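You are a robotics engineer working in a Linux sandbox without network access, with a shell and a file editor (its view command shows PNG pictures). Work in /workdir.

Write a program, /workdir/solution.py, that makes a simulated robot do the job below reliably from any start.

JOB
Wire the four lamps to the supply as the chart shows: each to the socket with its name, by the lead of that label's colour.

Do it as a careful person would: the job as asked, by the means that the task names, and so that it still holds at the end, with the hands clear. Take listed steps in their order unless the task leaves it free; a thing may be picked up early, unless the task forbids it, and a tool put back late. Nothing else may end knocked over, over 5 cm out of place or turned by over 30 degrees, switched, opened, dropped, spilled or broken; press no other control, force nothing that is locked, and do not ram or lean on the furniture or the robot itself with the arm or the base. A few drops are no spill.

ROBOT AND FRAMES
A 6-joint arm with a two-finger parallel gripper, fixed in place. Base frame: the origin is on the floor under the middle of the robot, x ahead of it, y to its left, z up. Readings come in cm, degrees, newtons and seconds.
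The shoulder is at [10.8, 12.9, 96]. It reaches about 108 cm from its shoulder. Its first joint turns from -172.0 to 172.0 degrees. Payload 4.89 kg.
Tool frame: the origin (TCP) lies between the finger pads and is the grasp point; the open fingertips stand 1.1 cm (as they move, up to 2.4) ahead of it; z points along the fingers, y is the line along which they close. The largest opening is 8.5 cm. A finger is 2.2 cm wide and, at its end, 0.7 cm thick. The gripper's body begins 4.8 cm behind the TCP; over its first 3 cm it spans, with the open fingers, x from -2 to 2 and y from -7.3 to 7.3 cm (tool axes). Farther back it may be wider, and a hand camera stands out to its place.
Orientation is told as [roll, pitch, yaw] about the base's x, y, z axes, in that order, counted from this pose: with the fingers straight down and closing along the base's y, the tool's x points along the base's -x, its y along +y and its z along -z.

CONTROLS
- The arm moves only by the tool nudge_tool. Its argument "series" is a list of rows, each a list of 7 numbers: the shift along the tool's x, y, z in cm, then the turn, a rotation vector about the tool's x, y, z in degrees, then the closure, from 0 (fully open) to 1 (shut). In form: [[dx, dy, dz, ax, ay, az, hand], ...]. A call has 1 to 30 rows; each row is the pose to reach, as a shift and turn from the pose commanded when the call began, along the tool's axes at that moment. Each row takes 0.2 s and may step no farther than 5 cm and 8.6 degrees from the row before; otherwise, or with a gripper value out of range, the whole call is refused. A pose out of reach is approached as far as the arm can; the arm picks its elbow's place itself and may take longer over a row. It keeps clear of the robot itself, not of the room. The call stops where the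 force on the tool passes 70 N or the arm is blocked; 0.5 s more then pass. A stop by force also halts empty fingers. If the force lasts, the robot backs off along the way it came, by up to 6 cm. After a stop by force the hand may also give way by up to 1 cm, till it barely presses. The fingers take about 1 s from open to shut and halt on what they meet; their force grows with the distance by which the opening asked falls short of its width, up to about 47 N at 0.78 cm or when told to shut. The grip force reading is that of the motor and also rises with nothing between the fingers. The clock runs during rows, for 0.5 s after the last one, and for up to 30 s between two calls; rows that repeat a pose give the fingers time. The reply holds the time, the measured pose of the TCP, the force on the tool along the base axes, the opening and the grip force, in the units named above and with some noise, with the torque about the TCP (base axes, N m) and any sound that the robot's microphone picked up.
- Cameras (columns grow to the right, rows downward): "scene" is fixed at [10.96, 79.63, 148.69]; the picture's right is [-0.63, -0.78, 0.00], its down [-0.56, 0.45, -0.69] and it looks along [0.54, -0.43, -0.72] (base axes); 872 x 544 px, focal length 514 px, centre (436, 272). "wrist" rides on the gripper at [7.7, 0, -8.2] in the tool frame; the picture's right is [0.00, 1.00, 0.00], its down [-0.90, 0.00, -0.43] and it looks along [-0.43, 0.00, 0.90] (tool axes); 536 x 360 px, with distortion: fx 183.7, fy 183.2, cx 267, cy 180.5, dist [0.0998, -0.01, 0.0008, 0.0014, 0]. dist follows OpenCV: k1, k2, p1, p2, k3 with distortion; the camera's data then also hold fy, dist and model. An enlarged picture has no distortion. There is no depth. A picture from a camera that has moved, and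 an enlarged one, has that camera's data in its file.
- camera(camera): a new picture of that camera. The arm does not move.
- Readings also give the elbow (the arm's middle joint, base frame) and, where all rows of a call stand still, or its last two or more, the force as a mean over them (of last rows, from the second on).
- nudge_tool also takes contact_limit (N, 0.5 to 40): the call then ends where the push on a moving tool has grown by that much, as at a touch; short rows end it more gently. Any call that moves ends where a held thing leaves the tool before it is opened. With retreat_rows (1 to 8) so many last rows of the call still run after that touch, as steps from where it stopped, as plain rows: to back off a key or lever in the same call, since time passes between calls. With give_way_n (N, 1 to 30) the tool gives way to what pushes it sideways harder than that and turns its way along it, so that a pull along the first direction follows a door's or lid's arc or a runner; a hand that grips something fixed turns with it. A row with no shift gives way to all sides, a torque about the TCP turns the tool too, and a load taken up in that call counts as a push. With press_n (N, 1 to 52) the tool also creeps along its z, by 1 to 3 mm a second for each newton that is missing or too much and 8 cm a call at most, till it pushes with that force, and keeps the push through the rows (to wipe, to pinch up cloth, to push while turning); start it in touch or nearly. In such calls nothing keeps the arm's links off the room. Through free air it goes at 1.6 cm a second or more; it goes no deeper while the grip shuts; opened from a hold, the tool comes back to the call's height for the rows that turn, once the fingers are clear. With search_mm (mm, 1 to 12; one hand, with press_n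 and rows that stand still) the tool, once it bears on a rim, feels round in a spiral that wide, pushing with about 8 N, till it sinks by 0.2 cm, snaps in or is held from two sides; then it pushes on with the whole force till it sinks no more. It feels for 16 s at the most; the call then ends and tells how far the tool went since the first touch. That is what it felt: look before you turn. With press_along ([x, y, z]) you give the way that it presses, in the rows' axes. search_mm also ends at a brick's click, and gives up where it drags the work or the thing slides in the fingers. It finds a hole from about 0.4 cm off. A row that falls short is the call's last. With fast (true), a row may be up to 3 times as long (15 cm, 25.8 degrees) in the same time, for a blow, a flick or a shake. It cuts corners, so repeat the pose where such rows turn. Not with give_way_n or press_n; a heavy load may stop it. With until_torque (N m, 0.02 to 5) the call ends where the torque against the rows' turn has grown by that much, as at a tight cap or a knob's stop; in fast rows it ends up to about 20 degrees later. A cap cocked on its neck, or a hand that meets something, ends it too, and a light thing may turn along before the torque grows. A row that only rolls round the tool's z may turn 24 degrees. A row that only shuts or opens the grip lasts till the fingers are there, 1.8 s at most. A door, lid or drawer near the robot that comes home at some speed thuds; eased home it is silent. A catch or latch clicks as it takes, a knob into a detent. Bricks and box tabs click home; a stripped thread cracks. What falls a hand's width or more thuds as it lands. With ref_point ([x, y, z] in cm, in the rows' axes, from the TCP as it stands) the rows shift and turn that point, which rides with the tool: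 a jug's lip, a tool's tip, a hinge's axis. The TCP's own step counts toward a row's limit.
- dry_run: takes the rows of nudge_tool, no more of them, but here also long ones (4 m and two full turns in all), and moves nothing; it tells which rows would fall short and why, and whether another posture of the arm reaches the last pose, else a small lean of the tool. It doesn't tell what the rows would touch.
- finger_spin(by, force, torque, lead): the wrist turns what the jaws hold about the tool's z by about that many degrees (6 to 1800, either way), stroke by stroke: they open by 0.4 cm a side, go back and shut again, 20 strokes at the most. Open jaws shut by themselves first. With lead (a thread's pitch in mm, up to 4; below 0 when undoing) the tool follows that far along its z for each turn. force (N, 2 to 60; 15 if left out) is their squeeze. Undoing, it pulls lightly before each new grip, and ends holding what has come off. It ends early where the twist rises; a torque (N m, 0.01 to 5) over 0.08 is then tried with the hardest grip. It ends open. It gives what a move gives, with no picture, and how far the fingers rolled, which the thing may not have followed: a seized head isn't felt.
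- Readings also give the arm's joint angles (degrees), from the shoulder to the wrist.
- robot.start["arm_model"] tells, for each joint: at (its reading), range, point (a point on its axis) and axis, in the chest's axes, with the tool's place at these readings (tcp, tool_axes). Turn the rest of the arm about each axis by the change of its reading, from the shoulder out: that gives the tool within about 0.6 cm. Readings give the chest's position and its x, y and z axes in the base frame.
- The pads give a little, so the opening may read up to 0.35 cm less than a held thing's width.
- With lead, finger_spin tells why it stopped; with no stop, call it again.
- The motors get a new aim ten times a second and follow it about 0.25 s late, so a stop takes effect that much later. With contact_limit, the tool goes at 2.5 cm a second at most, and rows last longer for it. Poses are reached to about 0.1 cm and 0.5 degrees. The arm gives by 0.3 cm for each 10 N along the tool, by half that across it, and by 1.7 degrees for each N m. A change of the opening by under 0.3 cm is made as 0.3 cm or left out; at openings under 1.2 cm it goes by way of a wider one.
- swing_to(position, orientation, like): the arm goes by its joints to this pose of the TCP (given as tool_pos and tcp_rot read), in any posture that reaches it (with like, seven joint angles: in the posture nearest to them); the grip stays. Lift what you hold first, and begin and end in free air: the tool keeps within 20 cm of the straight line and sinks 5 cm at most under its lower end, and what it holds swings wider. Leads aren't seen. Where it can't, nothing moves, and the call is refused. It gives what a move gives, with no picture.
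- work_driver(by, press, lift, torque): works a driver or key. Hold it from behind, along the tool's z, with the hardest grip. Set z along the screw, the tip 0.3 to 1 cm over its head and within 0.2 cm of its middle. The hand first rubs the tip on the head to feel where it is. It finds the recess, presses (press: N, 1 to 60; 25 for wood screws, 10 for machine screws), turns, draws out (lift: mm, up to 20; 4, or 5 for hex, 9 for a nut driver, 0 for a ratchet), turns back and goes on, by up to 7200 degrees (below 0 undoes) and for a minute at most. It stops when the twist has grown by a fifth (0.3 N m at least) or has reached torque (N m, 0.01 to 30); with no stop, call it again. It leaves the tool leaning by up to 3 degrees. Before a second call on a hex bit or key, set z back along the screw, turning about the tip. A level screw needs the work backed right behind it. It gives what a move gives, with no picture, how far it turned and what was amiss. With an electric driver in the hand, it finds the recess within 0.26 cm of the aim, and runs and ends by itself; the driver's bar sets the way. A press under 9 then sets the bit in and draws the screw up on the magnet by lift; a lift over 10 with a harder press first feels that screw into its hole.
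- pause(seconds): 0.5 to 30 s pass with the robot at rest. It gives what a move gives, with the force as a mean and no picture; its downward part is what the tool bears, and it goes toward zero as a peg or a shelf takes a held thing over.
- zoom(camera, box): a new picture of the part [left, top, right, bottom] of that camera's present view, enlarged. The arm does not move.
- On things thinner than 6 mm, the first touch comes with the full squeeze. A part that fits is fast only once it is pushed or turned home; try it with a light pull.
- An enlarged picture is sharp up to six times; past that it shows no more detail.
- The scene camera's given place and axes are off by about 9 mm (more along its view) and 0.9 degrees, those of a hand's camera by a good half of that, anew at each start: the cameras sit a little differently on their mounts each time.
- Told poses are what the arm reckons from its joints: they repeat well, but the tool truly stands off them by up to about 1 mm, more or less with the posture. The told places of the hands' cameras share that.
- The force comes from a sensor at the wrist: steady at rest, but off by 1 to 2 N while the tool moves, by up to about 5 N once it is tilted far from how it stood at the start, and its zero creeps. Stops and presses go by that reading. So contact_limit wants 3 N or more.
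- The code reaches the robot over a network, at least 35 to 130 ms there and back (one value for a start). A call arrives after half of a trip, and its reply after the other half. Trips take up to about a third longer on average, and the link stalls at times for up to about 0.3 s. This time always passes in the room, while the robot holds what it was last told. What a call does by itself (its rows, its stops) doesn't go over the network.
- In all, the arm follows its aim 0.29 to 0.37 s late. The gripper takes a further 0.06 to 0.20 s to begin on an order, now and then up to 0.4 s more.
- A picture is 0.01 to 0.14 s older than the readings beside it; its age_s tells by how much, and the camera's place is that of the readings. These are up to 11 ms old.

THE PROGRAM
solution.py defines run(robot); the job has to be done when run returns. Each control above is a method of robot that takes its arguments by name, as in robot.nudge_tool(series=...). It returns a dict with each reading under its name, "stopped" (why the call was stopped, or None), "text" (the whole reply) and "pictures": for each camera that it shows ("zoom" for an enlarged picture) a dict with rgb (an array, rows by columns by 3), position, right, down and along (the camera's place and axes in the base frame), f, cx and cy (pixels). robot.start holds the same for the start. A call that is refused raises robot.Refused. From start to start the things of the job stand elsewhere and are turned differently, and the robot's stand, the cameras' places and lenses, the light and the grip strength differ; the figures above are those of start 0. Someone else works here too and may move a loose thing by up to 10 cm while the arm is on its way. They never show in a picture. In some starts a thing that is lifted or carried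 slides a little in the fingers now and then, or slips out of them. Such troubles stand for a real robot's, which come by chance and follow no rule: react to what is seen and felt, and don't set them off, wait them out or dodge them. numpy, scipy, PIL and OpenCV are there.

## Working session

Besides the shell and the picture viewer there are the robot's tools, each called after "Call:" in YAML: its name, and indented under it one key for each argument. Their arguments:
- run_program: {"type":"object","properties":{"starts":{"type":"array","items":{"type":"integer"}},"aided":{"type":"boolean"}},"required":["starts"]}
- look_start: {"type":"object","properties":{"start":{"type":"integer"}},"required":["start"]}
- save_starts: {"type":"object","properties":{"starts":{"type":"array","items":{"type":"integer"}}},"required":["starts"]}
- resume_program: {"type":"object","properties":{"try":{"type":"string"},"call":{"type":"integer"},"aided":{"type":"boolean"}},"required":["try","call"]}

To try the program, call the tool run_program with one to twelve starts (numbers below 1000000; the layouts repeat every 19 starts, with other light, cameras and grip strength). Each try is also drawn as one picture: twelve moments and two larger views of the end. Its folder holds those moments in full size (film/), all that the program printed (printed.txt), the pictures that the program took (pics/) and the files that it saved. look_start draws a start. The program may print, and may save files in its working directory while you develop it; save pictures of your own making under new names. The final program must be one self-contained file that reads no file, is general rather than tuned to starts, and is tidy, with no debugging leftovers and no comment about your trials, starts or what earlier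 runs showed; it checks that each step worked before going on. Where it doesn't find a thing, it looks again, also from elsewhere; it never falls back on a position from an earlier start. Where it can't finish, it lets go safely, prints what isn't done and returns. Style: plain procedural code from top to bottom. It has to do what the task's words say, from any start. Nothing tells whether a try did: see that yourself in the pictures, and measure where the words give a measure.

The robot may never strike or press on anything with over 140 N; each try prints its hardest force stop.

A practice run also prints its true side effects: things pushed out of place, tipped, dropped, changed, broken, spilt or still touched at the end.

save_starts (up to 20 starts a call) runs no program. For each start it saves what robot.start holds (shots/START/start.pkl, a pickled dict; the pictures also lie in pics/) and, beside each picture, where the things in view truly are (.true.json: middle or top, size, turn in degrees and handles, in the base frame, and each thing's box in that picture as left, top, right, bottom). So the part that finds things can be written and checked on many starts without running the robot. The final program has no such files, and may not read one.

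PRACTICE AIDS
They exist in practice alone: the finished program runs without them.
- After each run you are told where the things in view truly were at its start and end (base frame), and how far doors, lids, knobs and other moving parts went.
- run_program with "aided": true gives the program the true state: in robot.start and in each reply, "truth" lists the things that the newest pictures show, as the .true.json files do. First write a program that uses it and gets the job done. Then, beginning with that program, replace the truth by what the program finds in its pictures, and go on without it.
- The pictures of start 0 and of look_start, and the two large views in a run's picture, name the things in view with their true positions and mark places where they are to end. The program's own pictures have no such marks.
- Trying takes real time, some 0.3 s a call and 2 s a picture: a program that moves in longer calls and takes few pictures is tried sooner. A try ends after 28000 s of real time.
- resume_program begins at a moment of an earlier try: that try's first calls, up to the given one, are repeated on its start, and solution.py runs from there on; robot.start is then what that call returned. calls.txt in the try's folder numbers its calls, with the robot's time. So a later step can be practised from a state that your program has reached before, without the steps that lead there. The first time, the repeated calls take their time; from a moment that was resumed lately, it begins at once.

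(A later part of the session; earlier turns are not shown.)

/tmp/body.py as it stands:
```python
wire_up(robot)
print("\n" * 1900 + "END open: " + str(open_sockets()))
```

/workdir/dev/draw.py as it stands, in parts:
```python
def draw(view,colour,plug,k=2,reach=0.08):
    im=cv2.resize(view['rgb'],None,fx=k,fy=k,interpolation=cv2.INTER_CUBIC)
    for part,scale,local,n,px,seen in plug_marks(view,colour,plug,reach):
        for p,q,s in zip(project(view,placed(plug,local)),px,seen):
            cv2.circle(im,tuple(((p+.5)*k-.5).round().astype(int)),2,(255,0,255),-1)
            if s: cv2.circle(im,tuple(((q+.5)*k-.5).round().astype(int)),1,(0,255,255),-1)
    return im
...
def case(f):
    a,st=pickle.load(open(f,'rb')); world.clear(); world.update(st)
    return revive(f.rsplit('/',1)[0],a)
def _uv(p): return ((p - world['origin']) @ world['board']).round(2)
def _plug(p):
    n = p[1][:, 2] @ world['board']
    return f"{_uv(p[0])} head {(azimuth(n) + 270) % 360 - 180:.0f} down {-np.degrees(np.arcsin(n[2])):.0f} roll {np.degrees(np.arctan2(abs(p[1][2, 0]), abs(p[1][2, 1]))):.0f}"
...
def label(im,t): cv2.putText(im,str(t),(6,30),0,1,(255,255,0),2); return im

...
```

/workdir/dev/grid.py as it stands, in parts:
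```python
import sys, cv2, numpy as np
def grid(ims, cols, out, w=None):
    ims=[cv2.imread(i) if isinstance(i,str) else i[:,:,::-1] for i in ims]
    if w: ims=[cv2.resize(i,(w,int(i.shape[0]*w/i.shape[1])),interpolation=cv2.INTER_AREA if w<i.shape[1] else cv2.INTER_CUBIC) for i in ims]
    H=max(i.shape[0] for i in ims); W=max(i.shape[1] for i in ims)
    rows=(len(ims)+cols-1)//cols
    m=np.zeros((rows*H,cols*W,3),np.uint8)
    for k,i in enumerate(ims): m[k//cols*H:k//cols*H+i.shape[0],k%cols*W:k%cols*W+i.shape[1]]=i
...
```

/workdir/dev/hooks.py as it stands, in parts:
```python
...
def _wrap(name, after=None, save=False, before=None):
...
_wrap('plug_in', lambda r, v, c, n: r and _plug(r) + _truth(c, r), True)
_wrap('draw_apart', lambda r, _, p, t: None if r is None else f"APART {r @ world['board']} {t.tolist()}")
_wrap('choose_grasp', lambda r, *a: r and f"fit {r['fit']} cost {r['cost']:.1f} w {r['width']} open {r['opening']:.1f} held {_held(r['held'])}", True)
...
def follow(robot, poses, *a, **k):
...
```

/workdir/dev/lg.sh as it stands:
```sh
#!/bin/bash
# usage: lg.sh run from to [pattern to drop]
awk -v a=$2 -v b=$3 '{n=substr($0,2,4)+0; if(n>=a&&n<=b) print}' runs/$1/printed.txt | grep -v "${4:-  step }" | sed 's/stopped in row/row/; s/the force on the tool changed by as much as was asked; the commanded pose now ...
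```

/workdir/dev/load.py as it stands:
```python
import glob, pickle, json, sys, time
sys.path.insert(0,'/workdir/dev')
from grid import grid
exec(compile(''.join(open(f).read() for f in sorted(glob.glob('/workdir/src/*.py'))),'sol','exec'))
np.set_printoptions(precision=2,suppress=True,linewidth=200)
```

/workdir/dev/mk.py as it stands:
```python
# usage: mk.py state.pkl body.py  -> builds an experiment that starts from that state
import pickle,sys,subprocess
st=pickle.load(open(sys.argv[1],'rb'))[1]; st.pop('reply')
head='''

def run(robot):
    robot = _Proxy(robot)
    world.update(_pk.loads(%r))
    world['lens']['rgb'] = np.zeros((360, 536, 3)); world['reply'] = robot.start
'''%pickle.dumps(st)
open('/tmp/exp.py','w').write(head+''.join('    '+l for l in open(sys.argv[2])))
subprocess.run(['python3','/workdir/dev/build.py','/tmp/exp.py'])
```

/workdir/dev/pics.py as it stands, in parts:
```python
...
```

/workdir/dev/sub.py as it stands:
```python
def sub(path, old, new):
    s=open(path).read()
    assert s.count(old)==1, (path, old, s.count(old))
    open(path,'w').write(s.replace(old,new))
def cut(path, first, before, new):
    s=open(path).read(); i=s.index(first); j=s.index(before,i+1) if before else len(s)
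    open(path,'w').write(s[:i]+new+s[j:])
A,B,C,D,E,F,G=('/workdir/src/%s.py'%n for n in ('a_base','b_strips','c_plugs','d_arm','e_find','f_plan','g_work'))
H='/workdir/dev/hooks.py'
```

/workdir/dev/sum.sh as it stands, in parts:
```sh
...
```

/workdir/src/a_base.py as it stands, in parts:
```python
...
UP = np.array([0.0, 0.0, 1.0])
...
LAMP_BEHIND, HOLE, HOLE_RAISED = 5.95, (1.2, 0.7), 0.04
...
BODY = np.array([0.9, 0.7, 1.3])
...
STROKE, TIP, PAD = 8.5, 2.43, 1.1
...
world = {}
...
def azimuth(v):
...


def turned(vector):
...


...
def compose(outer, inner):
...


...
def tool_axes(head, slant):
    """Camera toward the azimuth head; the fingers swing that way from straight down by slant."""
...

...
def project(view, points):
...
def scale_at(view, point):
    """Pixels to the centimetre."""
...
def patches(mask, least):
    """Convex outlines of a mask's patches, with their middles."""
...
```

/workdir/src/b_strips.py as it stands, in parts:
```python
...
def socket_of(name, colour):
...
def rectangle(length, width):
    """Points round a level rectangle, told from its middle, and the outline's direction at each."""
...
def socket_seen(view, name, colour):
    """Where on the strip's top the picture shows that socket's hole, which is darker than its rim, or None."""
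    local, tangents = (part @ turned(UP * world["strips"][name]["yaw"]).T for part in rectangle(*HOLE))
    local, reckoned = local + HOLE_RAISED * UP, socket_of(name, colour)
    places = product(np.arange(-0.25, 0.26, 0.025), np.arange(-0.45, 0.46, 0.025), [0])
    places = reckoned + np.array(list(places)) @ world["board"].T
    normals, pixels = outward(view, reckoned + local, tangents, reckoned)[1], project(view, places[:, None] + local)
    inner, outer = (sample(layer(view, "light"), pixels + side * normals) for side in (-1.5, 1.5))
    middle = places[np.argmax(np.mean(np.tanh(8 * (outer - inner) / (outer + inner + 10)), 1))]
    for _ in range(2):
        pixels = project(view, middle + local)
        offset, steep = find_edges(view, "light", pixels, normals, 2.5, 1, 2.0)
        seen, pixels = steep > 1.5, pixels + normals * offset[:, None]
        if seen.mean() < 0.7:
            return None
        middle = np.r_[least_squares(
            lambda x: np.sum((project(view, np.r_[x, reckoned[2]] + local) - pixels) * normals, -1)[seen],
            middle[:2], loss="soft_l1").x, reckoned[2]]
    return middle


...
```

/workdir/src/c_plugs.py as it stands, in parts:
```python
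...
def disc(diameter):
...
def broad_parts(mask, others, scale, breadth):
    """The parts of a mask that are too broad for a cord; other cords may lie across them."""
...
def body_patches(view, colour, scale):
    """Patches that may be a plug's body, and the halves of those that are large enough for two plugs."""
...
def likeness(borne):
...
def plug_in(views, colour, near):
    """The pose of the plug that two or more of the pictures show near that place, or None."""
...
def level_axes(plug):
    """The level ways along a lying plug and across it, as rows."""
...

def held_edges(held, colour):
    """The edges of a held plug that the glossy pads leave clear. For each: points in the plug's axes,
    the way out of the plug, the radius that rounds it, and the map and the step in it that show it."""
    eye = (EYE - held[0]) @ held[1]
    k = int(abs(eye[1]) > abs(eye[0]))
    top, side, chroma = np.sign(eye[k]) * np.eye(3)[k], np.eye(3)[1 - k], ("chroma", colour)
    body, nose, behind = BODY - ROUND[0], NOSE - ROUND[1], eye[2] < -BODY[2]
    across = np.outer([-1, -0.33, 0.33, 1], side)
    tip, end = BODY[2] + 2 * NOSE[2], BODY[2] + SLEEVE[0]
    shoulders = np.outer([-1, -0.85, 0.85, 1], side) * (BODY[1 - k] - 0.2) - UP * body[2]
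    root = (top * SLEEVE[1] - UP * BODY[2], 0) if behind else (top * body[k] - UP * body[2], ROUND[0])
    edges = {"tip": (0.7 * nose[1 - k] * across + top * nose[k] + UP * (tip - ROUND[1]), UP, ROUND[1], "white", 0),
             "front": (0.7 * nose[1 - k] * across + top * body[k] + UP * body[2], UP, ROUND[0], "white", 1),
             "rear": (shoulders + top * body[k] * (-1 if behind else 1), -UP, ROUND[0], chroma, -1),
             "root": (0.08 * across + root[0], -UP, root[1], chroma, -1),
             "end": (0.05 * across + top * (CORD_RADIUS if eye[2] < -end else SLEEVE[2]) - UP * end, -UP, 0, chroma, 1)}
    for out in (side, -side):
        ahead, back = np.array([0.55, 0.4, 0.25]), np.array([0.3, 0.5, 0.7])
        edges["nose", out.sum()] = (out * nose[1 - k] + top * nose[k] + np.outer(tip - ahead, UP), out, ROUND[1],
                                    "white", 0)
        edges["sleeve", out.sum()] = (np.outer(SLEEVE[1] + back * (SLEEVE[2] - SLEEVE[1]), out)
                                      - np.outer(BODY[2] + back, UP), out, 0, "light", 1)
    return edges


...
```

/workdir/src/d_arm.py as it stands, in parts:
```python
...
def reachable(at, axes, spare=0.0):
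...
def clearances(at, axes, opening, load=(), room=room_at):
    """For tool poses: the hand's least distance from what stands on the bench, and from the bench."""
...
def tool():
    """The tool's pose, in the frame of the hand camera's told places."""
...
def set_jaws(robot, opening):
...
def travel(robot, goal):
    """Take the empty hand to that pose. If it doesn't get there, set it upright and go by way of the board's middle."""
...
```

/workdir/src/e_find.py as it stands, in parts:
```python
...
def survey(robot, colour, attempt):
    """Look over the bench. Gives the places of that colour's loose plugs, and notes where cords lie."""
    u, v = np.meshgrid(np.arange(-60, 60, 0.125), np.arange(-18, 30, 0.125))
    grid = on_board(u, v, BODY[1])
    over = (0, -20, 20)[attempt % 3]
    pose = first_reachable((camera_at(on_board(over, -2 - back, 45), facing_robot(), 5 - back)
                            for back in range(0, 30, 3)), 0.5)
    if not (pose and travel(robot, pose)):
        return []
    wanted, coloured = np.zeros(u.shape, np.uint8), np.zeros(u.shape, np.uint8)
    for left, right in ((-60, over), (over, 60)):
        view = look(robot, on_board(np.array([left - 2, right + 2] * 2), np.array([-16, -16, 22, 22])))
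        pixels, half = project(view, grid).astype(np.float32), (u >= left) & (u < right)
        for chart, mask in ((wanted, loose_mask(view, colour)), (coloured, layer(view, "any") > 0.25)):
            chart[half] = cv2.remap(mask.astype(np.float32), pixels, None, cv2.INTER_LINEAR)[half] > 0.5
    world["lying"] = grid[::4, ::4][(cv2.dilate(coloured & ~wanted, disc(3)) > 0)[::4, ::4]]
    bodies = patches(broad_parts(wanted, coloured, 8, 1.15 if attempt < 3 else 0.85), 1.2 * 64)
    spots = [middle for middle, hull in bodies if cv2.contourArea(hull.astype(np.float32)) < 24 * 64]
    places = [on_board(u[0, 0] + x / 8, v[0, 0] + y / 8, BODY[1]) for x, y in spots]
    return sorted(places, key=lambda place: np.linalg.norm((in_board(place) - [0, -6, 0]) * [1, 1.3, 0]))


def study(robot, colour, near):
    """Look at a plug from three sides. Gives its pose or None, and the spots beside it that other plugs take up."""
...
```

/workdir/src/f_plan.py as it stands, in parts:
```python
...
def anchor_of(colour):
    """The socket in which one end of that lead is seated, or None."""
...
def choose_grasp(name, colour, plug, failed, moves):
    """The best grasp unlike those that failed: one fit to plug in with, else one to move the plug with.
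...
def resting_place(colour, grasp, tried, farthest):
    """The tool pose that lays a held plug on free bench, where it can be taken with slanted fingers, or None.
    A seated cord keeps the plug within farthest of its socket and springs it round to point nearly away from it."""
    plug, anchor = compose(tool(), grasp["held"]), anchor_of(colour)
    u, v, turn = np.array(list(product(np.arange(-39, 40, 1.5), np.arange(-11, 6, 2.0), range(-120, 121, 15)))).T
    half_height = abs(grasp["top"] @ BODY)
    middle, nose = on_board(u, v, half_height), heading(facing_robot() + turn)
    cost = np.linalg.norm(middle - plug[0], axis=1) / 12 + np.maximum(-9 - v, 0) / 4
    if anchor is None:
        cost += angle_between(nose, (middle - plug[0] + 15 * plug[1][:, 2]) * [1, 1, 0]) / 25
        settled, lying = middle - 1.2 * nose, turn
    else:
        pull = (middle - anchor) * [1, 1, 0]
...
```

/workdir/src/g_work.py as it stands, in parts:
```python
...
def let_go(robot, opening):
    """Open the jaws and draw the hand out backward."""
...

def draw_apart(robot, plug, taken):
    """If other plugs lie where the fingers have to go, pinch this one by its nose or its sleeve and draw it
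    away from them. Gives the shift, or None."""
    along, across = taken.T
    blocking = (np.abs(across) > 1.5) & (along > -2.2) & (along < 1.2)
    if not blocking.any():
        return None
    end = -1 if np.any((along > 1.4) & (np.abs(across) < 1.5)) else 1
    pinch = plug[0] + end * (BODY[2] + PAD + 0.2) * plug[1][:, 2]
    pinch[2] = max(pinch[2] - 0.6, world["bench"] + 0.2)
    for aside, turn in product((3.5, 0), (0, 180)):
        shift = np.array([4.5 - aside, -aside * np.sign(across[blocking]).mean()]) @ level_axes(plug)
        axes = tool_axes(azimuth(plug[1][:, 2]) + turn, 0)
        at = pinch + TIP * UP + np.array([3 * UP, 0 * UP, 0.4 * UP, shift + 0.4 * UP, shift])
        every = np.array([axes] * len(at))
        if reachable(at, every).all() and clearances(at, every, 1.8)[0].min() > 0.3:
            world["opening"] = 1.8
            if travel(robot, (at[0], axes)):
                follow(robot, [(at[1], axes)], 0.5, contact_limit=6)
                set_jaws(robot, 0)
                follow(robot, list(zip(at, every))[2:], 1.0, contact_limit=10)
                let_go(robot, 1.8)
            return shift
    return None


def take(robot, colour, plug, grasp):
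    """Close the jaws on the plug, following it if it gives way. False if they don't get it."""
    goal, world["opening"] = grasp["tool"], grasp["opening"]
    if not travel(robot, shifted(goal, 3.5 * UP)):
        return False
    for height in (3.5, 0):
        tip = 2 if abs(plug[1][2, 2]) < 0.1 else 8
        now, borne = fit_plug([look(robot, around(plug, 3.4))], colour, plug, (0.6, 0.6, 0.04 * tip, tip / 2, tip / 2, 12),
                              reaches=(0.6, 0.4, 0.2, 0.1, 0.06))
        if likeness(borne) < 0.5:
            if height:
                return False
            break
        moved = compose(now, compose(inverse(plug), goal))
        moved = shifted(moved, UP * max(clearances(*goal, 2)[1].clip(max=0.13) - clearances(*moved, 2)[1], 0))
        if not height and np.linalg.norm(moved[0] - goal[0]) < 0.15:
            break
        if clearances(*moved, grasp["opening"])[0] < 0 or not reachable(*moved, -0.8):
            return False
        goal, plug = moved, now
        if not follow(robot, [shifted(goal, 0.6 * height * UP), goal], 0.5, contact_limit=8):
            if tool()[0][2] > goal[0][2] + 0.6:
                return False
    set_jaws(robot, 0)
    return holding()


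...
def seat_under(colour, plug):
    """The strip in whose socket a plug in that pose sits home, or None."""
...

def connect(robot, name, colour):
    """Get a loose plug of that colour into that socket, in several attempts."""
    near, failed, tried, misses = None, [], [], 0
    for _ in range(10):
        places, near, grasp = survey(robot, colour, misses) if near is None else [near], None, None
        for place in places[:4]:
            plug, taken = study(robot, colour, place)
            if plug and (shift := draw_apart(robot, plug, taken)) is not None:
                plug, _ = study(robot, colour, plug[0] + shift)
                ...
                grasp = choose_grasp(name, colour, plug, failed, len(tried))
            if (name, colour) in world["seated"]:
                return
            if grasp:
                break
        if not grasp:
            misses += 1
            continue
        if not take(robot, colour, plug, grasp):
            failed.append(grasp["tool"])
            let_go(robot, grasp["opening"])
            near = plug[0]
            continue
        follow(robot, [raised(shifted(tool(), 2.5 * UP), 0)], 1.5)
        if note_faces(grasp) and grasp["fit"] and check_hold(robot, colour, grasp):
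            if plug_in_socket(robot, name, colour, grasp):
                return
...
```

View /workdir/dev/v.png

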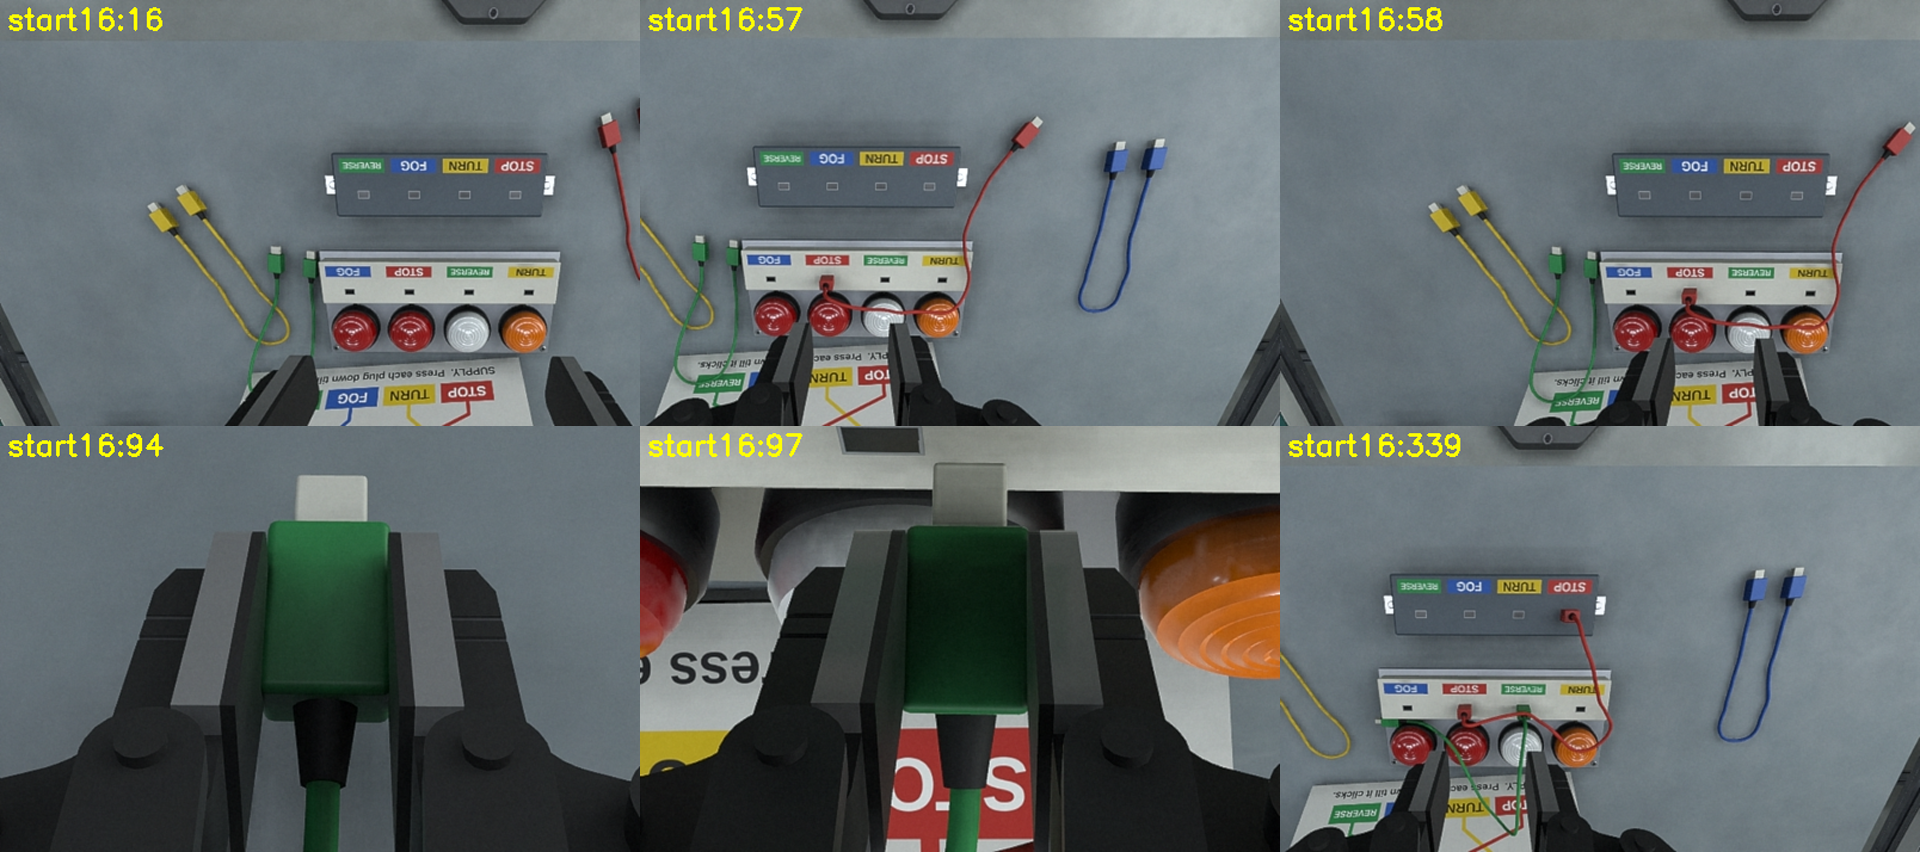

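```bash
cd /workdir && python3 dev/pics.py 3 640 027_start16:81 112 138 345 347 349; dev/lg.sh 027_start16 340 368 | cut -c1-150; python3 - <<'E'
exec(open('/workdir/dev/load.py').read()); exec(open('dev/draw.py').read())
for f in sorted(glob.glob('runs/027_start16/d0[0-3]*.pkl')):
    a,st=pickle.load(open(f,'rb')); world.clear(); world.update(st)
    if 'origin' in world and 60<int(f.split('/d')[1][:4])<160:
        print(f[17:],[(_uv(np.array(t['centre'])).tolist(),t['tilt']) for t in world['reply'].get('truth') or [] if t['name']=='green plug'])
E
```

```text
[ 340  681.8] survey -> [] 
[ 343  684.2] survey -> [[16.4, 15.8]] 
[ 349  690.6] plug_in -> [14.95 15.11  1.76] head 89 down 4 roll 83 | err [0.01 0.21 0.07] tilt 86 (1.8s)
[ 349  690.6] draw_apart -> None 
[ 349  690.6] choose_grasp -> None 
[ 352  694.9] survey -> [[14.4, 15.9]] 
[ 358  701.5] plug_in -> None (3.6s)
[ 361  706.9] survey -> [[10.3, 16.2], [15.5, 15.8]] 
[ 367  713.3] plug_in -> [14.95 14.96  1.81] head 90 down 4 roll 86 | err [0.01 0.06 0.13] tilt 86 (2.2s)
[ 367  713.3] draw_apart -> None 
[ 367  713.3] choose_grasp -> None 
d0064_choose_grasp.pkl [([17.77, 9.8, 0.58], 90), ([22.58, 9.09, 0.58], 90)]
d0064_plug_in.pkl [([17.77, 9.8, 0.58], 90), ([22.58, 9.09, 0.58], 90)]
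d0070_choose_grasp.pkl [([17.77, 9.8, 0.58], 90), ([22.58, 9.09, 0.58], 90)]
d0070_plug_in.pkl [([17.77, 9.8, 0.58], 90), ([22.58, 9.09, 0.58], 90)]
d0072_fit.pkl [([17.77, 9.8, 0.58], 90), ([22.58, 9.09, 0.58], 90)]
d0074_fit.pkl [([17.77, 9.8, 0.58], 90), ([22.58, 9.09, 0.58], 90)]
d0076_resting_place.pkl [([17.77, 9.8, 0.58], 90), ([22.58, 9.09, 3.08], 90)]
d0087_choose_grasp.pkl [([17.77, 9.66, 0.58], 90), ([22.27, -9.02, 0.58], 90)]
d0087_plug_in.pkl [([17.77, 9.66, 0.58], 90), ([22.27, -9.02, 0.58], 90)]
d0089_fit.pkl [([17.77, 9.66, 0.58], 90), ([22.27, -9.02, 0.58], 90)]
d0091_fit.pkl [([17.77, 9.66, 0.58], 90), ([22.27, -9.02, 0.58], 90)]
d0094_pose_in_hand.pkl [([17.77, 9.66, 0.58], 90), ([22.27, -9.02, 3.08], 90)]
d0097_pose_in_hand.pkl [([17.56, 10.01, 1.18], 70), ([-5.49, 12.73, 6.28], 21)]
d0098_resting_place.pkl [([17.56, 10.01, 1.18], 70), ([-5.49, 12.73, 20.18], 21)]
d0101_resting_place.pkl [([14.73, 14.82, 2.28], 90), ([-26.44, -5.64, 13.98], 88)]
d0104_resting_place.pkl [([14.73, 14.82, 2.38], 90), ([-26.66, -5.85, 13.48], 89)]
d0118_choose_grasp.pkl [([15.02, 14.96, 1.68], 88), ([-24.04, -2.67, 0.98], 99)]
d0118_plug_in.pkl [([15.02, 14.96, 1.68], 88), ([-24.04, -2.67, 0.98], 99)]
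d0120_fit.pkl [([15.02, 14.96, 1.68], 88), ([-24.04, -2.67, 0.98], 99)]
d0122_fit.pkl [([15.02, 14.96, 1.68], 88), ([-24.04, -2.67, 0.98], 99)]
d0124_resting_place.pkl [([15.02, 14.96, 1.68], 88), ([-24.04, -2.67, 3.48], 99)]
d0127_resting_place.pkl [([14.73, 14.82, 1.88], 90), ([-26.23, -5.71, 14.18], 91)]
d0130_resting_place.pkl [([14.73, 14.82, 1.98], 90), ([-26.3, -6.06, 14.48], 90)]
d0144_plug_in.pkl [([14.95, 14.89, 1.68], 88), ([-23.26, -4.44, 0.98], 98)]
d0157_choose_grasp.pkl [([14.8, 14.89, 1.68], 88), ([-25.87, -2.52, 0.98], 100)]
d0157_plug_in.pkl [([14.8, 14.89, 1.68], 88), ([-25.87, -2.52, 0.98], 100)]
d0159_fit.pkl [([14.8, 14.89, 1.68], 88), ([-25.87, -2.52, 0.98], 100)]
```

View /workdir/dev/v.png

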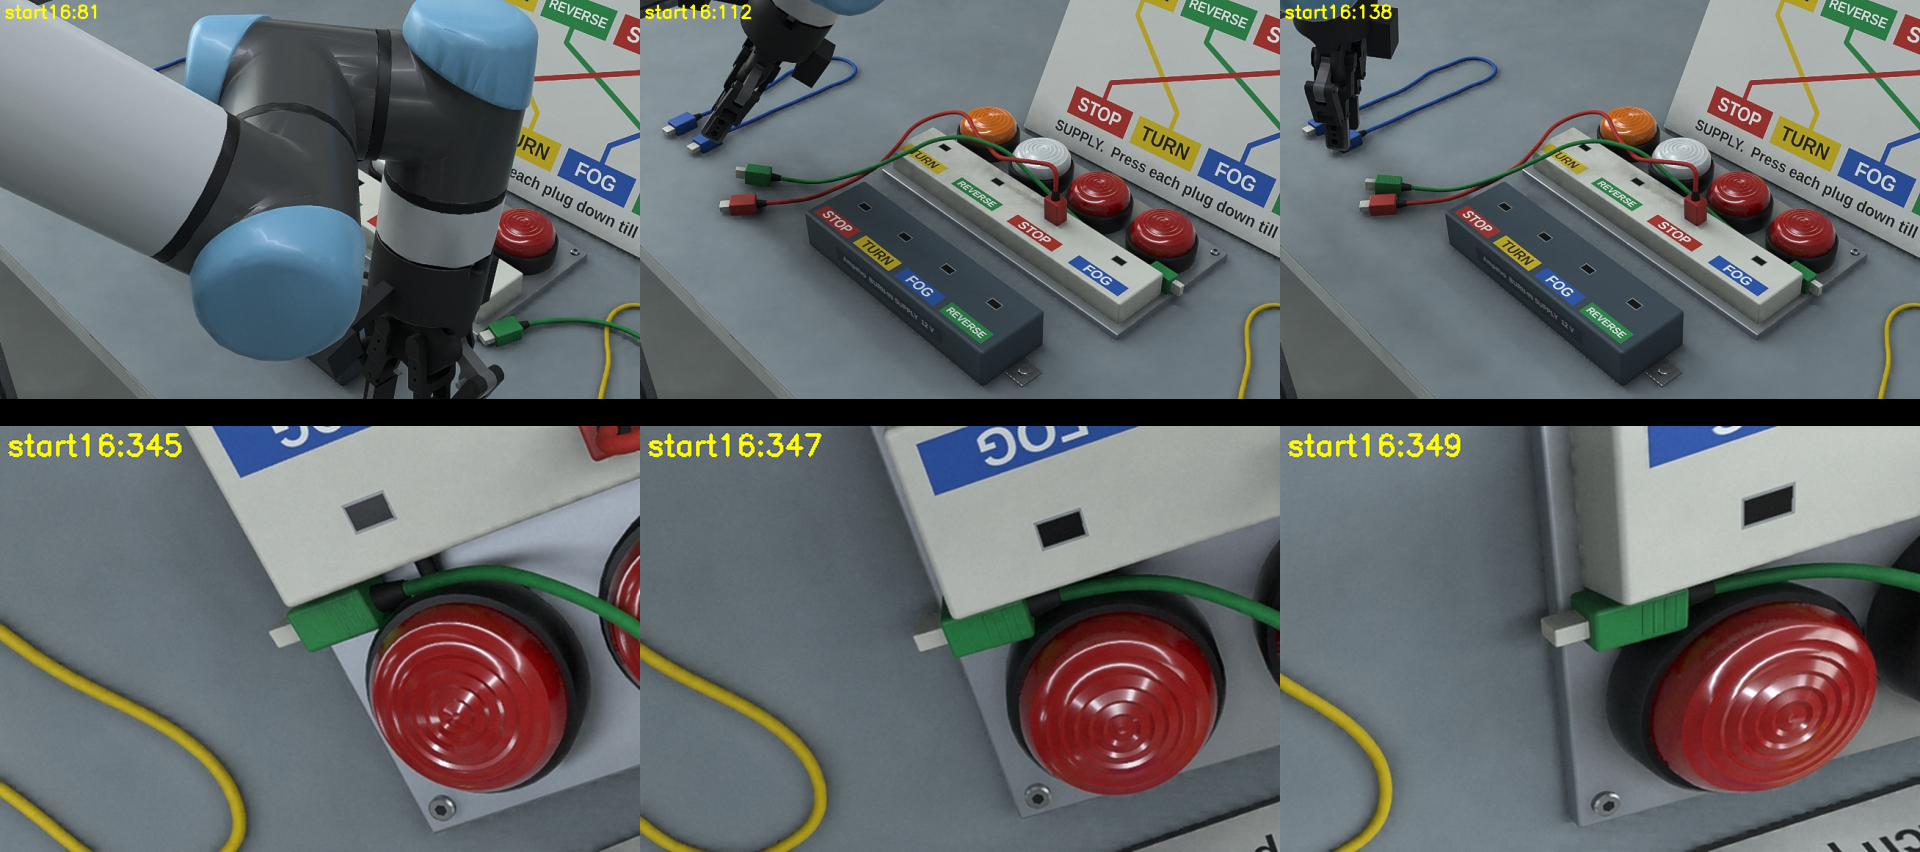

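```bash
cd /workdir && cat > /tmp/a.py <<'E'
exec(open('/workdir/dev/load.py').read()); exec(open('dev/draw.py').read())
ims=[]
for f in ['027_start16/d0215','027_start16/d0231','027_start16/d0247','027_start16/d0276','027_start15/d0408','027_start17/d0394']:
    v,n,c=case(f'runs/{f}_socket_seen.pkl'); r=socket_seen(v,n,c)
    im=v['rgb'].copy()
    local=rectangle(*HOLE)[0]@turned(UP*world['strips'][n]['yaw']).T
    for p in project(v,socket_of(n,c)+local): cv2.circle(im,tuple(p.round().astype(int)),1,(255,0,255),-1)
    if r is not None:
        for p in project(v,r+local): cv2.circle(im,tuple(p.round().astype(int)),1,(0,255,255),-1)
    ims.append(label(im,f[-10:]))
grid(ims,3,'dev/v.png',640)
E
python3 /tmp/a.py; grep -h "socket_seen" runs/02[037]*/printed.txt | awk '{$1="";$2="";print}' | sed 's/.*-> //' | tr -d '[]' | awk '{if($1=="None")n++; else {print $1,$2}} END{print "None",n}' | sort -n | awk 'NR<=8{print} {a[NR]=$0} END{print "..."; for(i=NR-7;i<=NR;i++)print a[i]; print NR}'
```

```text
-0.39 -0.03
-0.37 -0.04
-0.09 -0.01
-0.08 -0.02
-0.08 -0.12
-0.08 -0.18
-0.08 0.01
-0.08 0.17
...
0.05 -0.08
0.05 0.04
0.05 0.15
0.06 -0.1
0.06 0.
0.06 0.02
0.06 0.09
0.06 0.21
137
```

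View /workdir/dev/v.png

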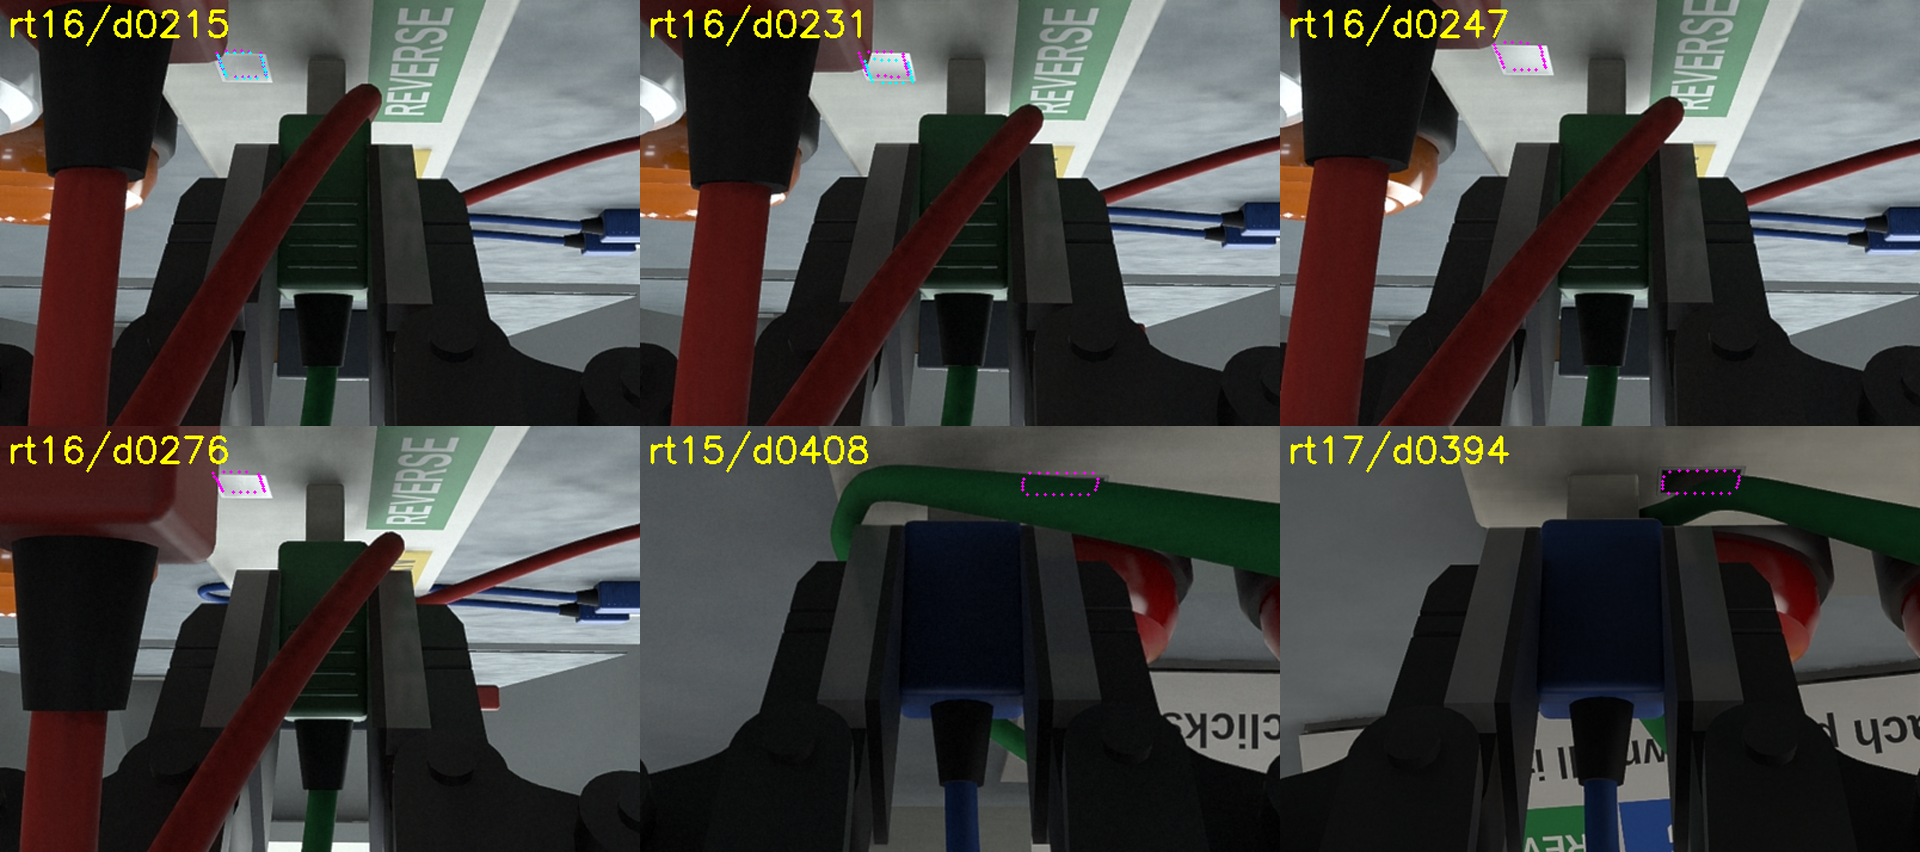

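```bash
cd /workdir && python3 - <<'E'
exec(open('/workdir/dev/sub.py').read())
sub(B,'''            middle[:2], loss="soft_l1").x, reckoned[2]]
    return middle
''','''            middle[:2], loss="soft_l1").x, reckoned[2]]
    return middle if abs((middle - reckoned) @ world["board"][:, 0]) < 0.2 else None
''')
sub(F,'''    plug, anchor = compose(tool(), grasp["held"]), anchor_of(colour)
''','''    plug, anchor = compose(grasp["tool"], grasp["held"]), anchor_of(colour)
''')
sub(F,'''    """The tool pose that lays a held plug on free bench, where it can be taken with slanted fingers, or None.
    A seated cord''','''    """The tool pose that lays a held plug on free bench near where it lay, fit to be taken with slanted fingers,
    or None. A seated cord''')
sub(F,''' keeps the plug within farthest of its socket and springs it round to point nearly away from it."""''',''' keeps the plug within farthest of its socket and springs it round to point away."""''')
sub(E,'''    world["lying"] = grid[::4, ::4][(cv2.dilate(coloured & ~wanted, disc(3)) > 0)[::4, ::4]]
    bodies = patches(broad_parts(wanted, coloured, 8, 1.15 if attempt < 3 else 0.85), 1.2 * 64)
    spots = [middle for middle, hull in bodies if''','''    bodies = broad_parts(wanted, coloured, 8, 1.15 if attempt < 3 else 0.85)
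    world["lying"] = grid[::4, ::4][(cv2.dilate(coloured & ~wanted | bodies, disc(3)) > 0)[::4, ::4]]
    spots = [middle for middle, hull in patches(bodies, 1.2 * 64) if''')
sub(E,"and notes where cords lie.","and notes what lies about.")
sub(C,'''def held_edges(held, colour):''','''def blocking(spots):
    """Those of the spots beside a plug that lie where the fingers have to go."""
    return spots[(np.abs(spots[:, 1]) > 1.5) & (spots[:, 0] > -2.2) & (spots[:, 0] < 1.2)]


def held_edges(held, colour):''')
cut(G,'def draw_apart(','def take(','''def draw_out(robot, plug, taken):
    """Pinch a hemmed-in plug by its nose or its sleeve, and draw it away from its neighbours or else ahead.
    Gives its new place, or None if there is no room for that."""
    nose_free = not np.any((taken[:, 0] > 1.4) & (np.abs(taken[:, 1]) < 1.5))
    shifts = [(1, -3.5 * side) for side in np.sign(blocking(taken)[:1, 1])] + [(5, 0)]
    for end, shift, turn in product((1, -1) if nose_free else (-1,), shifts @ level_axes(plug), (0, 180)):
        pinch = plug[0] + end * (BODY[2] + PAD + 0.2) * plug[1][:, 2]
        over = max(pinch[2] - 0.8 - world["bench"], 0)
        pinch[2] = world["bench"] + 0.2 + over + TIP
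        at = pinch + np.array([3 * UP, 0 * UP, 0.4 * UP, shift + 0.4 * UP, shift - over * UP])
        axes = np.array([tool_axes(azimuth(plug[1][:, 2]) + turn, 0)] * len(at))
        if reachable(at, axes).all() and clearances(at, axes, 1.8)[0][:-1].min() > 0.05:
            poses, world["opening"] = list(zip(at, axes)), 1.8
            if travel(robot, poses[0]):
                follow(robot, poses[1:2], 0.5, contact_limit=6)
                set_jaws(robot, 0)
                follow(robot, poses[2:], 1.0, contact_limit=10)
                let_go(robot, 1.8)
            return plug[0] + shift
    return None


''')
cut(G,'def connect(','        if not take(robot','''def pick_plug(robot, name, colour, places, failed, moves):
    """Study the places till one holds a loose plug with a grasp, and give both. If there is only a hemmed-in plug,
    draw it out and look at it anew."""
    hemmed = None
    for place in places[:4]:
        plug, taken = study(robot, colour, place)
        if plug and seat_under(colour, plug):
            world["seated"].add((seat_under(colour, plug), colour))
        elif plug:
            grasp = None if len(blocking(taken)) else choose_grasp(name, colour, plug, failed, moves)
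            if grasp:
                return plug, grasp
            hemmed = plug, taken
    if hemmed is None:
        return None, None
    place = draw_out(robot, *hemmed)
    plug = hemmed[0] if place is None else study(robot, colour, place)[0]
    return plug, plug and choose_grasp(name, colour, plug, failed, moves)


def connect(robot, name, colour):
    """Get a loose plug of that colour into that socket, in several attempts."""
    near, failed, tried, misses = None, [], [], 0
    for _ in range(10):
        places, near = survey(robot, colour, misses) if near is None else [near], None
        plug, grasp = pick_plug(robot, name, colour, places, failed, len(tried))
        if (name, colour) in world["seated"]:
            return
        if not grasp:
            misses += 1
            continue
''')
sub(H,'''_wrap('draw_apart', lambda r, _, p, t: None if r is None else f"APART {r @ world['board']} {t.tolist()}")''','''_wrap('draw_out', lambda r, _, p, t: f"APART {r if r is None else _uv(r)} {len(t)}")''')
E
grep -n "def connect" -A32 src/g_work.py | tail -22; python3 dev/mk.py runs/027_start16/d0499_connect.pkl /tmp/body.py
```

```text
314-        if not take(robot, colour, plug, grasp):
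315-            failed.append(grasp["tool"])
316-            let_go(robot, grasp["opening"])
317-            near = plug[0]
318-            continue
319-        follow(robot, [raised(shifted(tool(), 2.5 * UP), 0)], 1.5)
320-        if note_faces(grasp) and grasp["fit"] and check_hold(robot, colour, grasp):
321-            if plug_in_socket(robot, name, colour, grasp):
322-                return
323-        if holding():
324-            near = put_down(robot, colour, grasp, tried)
325-            tried.append(near)
326-        else:
327-            let_go(robot, grasp["opening"])
328-
329-
330-def open_sockets():
331-    """The sockets still to fill. The hand reaches the inner lamps over the supply, so they come first;
332-    the outer lamps are reached round the supply's ends."""
333-    order = world["strips"]["lamp"]["order"]
334-    inner, outer = (order[2], order[1]), (order[0], order[3])
335-    sockets = [*product(("lamp", "supply"), inner), *((name, colour) for colour in outer for name in ("supply", "lamp"))]
1625 lines
```

Call:
resume_program:
  try: "027_start16"
  call: 337
  aided: true

```text
start 16: the program ran to its end; ended at 1281 s after 310 calls; force stops 0; side effects: none; picture: runs/028_start16/film.png
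truly, at the start (base frame, cm): blue test lead middle [38.3, 69.1, 74.3]; blue plug middle [28.1, 61.2, 74.7], turned -42.0 degrees; blue plug middle [31.7, 58.0, 74.7], turned -41.0 degrees; red test lead middle [40.5, 58.7, 74.3]; red plug middle [33.7, 47.8, 74.7], turned -21.0 degrees; red plug middle [38.2, 46.1, 74.7], turned -21.0 degrees; green test lead middle [88.9, 35.4, 76.0]; green plug middle [77.2, 30.8, 74.7], turned -53.0 degrees; green plug middle [80.1, 26.9, 74.7], turned -53.0 degrees; yellow test lead middle [87.6, 25.7, 74.3]; yellow plug middle [81.4, 14.5, 74.7], turned -18.0 degrees; yellow plug middle [85.9, 13.0, 74.7], turned -18.0 degrees
truly, at the end (base frame, cm): blue test lead middle [66.4, 41.3, 86.7]; blue plug middle [74.9, 36.8, 78.7], turned -45.0 degrees; blue plug middle [59.8, 34.3, 79.5], turned -45.0 degrees; red test lead middle [58.9, 49.6, 81.6]; red plug middle [51.3, 42.8, 79.5], turned -44.0 degrees; red plug middle [69.3, 42.5, 78.7], turned -45.0 degrees; green test lead middle [64.2, 39.5, 85.5]; green plug middle [64.0, 30.1, 79.5], turned 135.0 degrees; green plug middle [63.7, 48.0, 78.8], turned -47.0 degrees; yellow test lead middle [62.2, 46.5, 86.6]; yellow plug middle [55.5, 38.5, 79.5], turned -45.0 degrees; yellow plug middle [58.0, 53.7, 78.7], turned 135.0 degrees
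| err [0.02 0.01 0.11] tilt 2
[ 306 1278.5]     fit 306 moved [ 0.   -0.02  0.03] 0.5deg [1. 0. 1.]  | err [-0.    0.04  0.12] tilt 1
[ 307 1278.5]     fit 307 moved [ 0.01 -0.01 -0.  ] 0.5deg [1. 0. 1.]  | err [ 0.03 -0.    0.11] tilt 0
[ 308 1278.5]     fit 308 moved [-0.03 -0.06  0.13] 0.7deg [1. 0. 1.]  | err [ 0.05 -0.04  0.24] tilt 1
[ 309 1278.5]     fit 309 moved [ 0.01 -0.05  0.11] 0.5deg [1. 0. 1.]  | err [ 0.05 -0.05  0.23] tilt 1
[ 310 1278.5]     fit 310 moved [-0.01 -0.04  0.05] 0.5deg [1. 0. 1.]  | err [0.02 0.03 0.17] tilt 0
[ 310 1278.5] inspect -> open [] (2.1s)





















































































































































































































































































































































































































































































































































































































































































































































































































































































































































































































































































































































































































































































































































































































































































































































































































































































































































































































































































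






















































































END open: []
```

```bash
cd /workdir; dev/sum.sh 028_start16 | sed 's/fit True cost/T/g; s/fit False cost/F/g' | cut -c1-1500; dev/lg.sh 028_start16 0 70 | cut -c1-140 | head -50
```

```text
== 028_start16
[ 9] plug_in -> None [ 12] survey -> [] [ 21] plug_in -> None [ 30] plug_in -> None [ 36] plug_in -> None [ 45] None [ 51] plug_in -> None [ 57] None [ 63] plug_in -> None [ 70] draw_out -> APART [19.94 15.01 1.78] 0 [ 76] F 0.0 w 1.8 a 10.0 [ 82] rest [27. -3. 1.07] head 45 [ 93] T 0.5 w 1.8 a 54.0 [ 128] = supply green True 
[ 137] T 1.2 w 1.8 a 60.0 [ 172] = supply yellow True 
[ 181] T 2.2 w 1.4 a 54.0 [ 216] = lamp yellow True 
[ 225] T 0.5 w 1.8 a 54.0 [ 259] = supply blue True 
[ 268] T 0.0 w 1.8 a 60.0 [ 301] = lamp blue True 
[ 310] inspect -> open [] 
[   0  679.9] connect ======= supply green
[   3  681.8] survey -> [[14.8, 15.9]] 
[   9  688.4] plug_in -> None (4.0s)
[  12  696.0] survey -> [] 
[  15  699.5] survey -> [[14.5, 15.9]] 
[  21  706.9] plug_in -> None (2.5s)
[  24  712.1] survey -> [[10.4, 16.2], [15.4, 15.8]] 
[  30  718.5] plug_in -> None (4.0s)
[  36  728.0] plug_in -> None (4.8s)
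[  39  735.0] survey -> [[10.7, 17.0], [1.1, 18.5], [16.2, 15.9], [3.6, 24.2]] 
[  45  741.8] plug_in -> [14.95 14.96  1.83] head 90 down 4 roll 86 | err [0.   0.06 0.14] tilt 86 (1.3s)
[  45  741.8] choose_grasp -> None 
[  51  749.1] plug_in -> None 
[  57  755.4] plug_in -> [14.94 15.09  1.78] head 89 down 4 roll 82 | err [-0.    0.2   0.09] tilt 86 (2.3s)
[  57  755.4] choose_grasp -> None 
[  63  763.8] plug_in -> None 
[  70  780.3] draw_out -> APART [19.94 15.01  1.78] 0 
```

```bash
cd /workdir && cat > /tmp/a.py <<'E'
exec(open('/workdir/dev/load.py').read()); exec(open('dev/draw.py').read())
ims=[]
for n_ in ('0009','0021','0036'):
    views,colour,near=case(f'runs/028_start16/d{n_}_plug_in.pkl')
    print(n_,'near',_uv(near))
    _f=fit_plug; L=[]
    def fit_plug(v,c,p,*a,**k):
        r=_f(v,c,p,*a,**k); L.append(r); print('   ',len(v),_plug(p),'->',_plug(r[0]),np.array(list(r[1].values()))); return r
    p=plug_in(views,colour,near); fit_plug=_f
    p=max(L,key=lambda r:likeness(r[1]))[0] if L else None
    for v in views:
        im=draw(v,colour,p,1) if p else v['rgb'].copy()
        for m,h in body_patches(v,colour,scale_at(v,near)): cv2.polylines(im,[h.astype(np.int32)],True,(255,255,0))
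        ims.append(im)
grid(ims,3,'dev/v.png',560)
E
python3 /tmp/a.py
```

```text
0009 near [14.82 15.87  0.7 ]
    3 [14.96 15.03  2.24] head 80 down -29 roll 75 -> [14.94 15.1   1.8 ] head 89 down 3 roll 82 [0.59 0.68 0.26]
    3 [14.96 15.03  2.24] head 91 down 24 roll 75 -> [14.88 15.23  1.91] head 90 down 17 roll 75 [0.22 0.37 0.35]
    3 [14.96 15.03  2.24] head 86 down -2 roll 75 -> [14.94 15.06  1.84] head 90 down 5 roll 84 [0.56 0.7  0.22]
    3 [14.79 15.04  2.65] head 80 down -29 roll 75 -> [14.93 15.09  1.81] head 89 down 3 roll 83 [0.55 0.58 0.22]
    3 [14.79 15.04  2.65] head 94 down 38 roll 75 -> [14.82 15.01  2.55] head 97 down 40 roll 79 [0.29 0.25 0.13]
    3 [14.79 15.04  2.65] head 89 down 10 roll 75 -> [14.89 15.18  2.13] head 87 down 10 roll 76 [0.16 0.55 0.3 ]
0021 near [14.5  15.87  0.7 ]
    3 [14.98 15.04  2.21] head 96 down 15 roll 75 -> [14.95 15.12  1.76] head 89 down 3 roll 83 [0.54 0.71 0.22]
    3 [14.98 15.04  2.21] head 80 down -29 roll 75 -> [15.01 15.18  1.84] head 86 down -3 roll 75 [0.4  0.33 0.35]
    3 [14.98 15.04  2.21] head 102 down 45 roll 75 -> [14.9  15.04  2.46] head 101 down 42 roll 70 [0.08 0.56 0.18]
    3 [14.79 15.05  2.66] head 91 down 24 roll 75 -> [14.97 15.25  1.92] head 87 down 10 roll 74 [0.2  0.57 0.41]
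    3 [14.79 15.05  2.66] head 80 down -29 roll 75 -> [14.9  15.07  2.24] head 73 down -36 roll 66 [0.31 0.25 0.5 ]
    3 [14.79 15.05  2.66] head 86 down -2 roll 75 -> [14.77 15.17  2.15] head 90 down 15 roll 75 [0.14 0.43 0.32]
0036 near [15.39 15.78  0.7 ]
    3 [14.98 15.05  2.22] head 99 down 29 roll 60 -> [14.81 14.88  2.67] head 115 down 43 roll 53 [0.42 0.33 0.22]
    3 [14.98 15.05  2.22] head 80 down -29 roll 75 -> [14.95 15.08  1.82] head 89 down 1 roll 83 [0.55 0.38 0.25]
    3 [14.98 15.05  2.22] head 93 down 3 roll 75 -> [14.94 15.04  1.81] head 89 down 4 roll 86 [0.56 0.65 0.17]
    3 [14.77 15.01  2.67] head 80 down -29 roll 75 -> [14.98 14.96  2.48] head 80 down -42 roll 77 [0.23 0.32 0.12]
    3 [14.77 15.01  2.67] head 99 down 29 roll 60 -> [14.8  15.03  2.47] head 95 down 36 roll 83 [0.28 0.33 0.26]
    3 [14.77 15.01  2.67] head 86 down -2 roll 75 -> [14.81 15.2   2.32] head 87 down 10 roll 69 [0.14 0.38 0.36]
```

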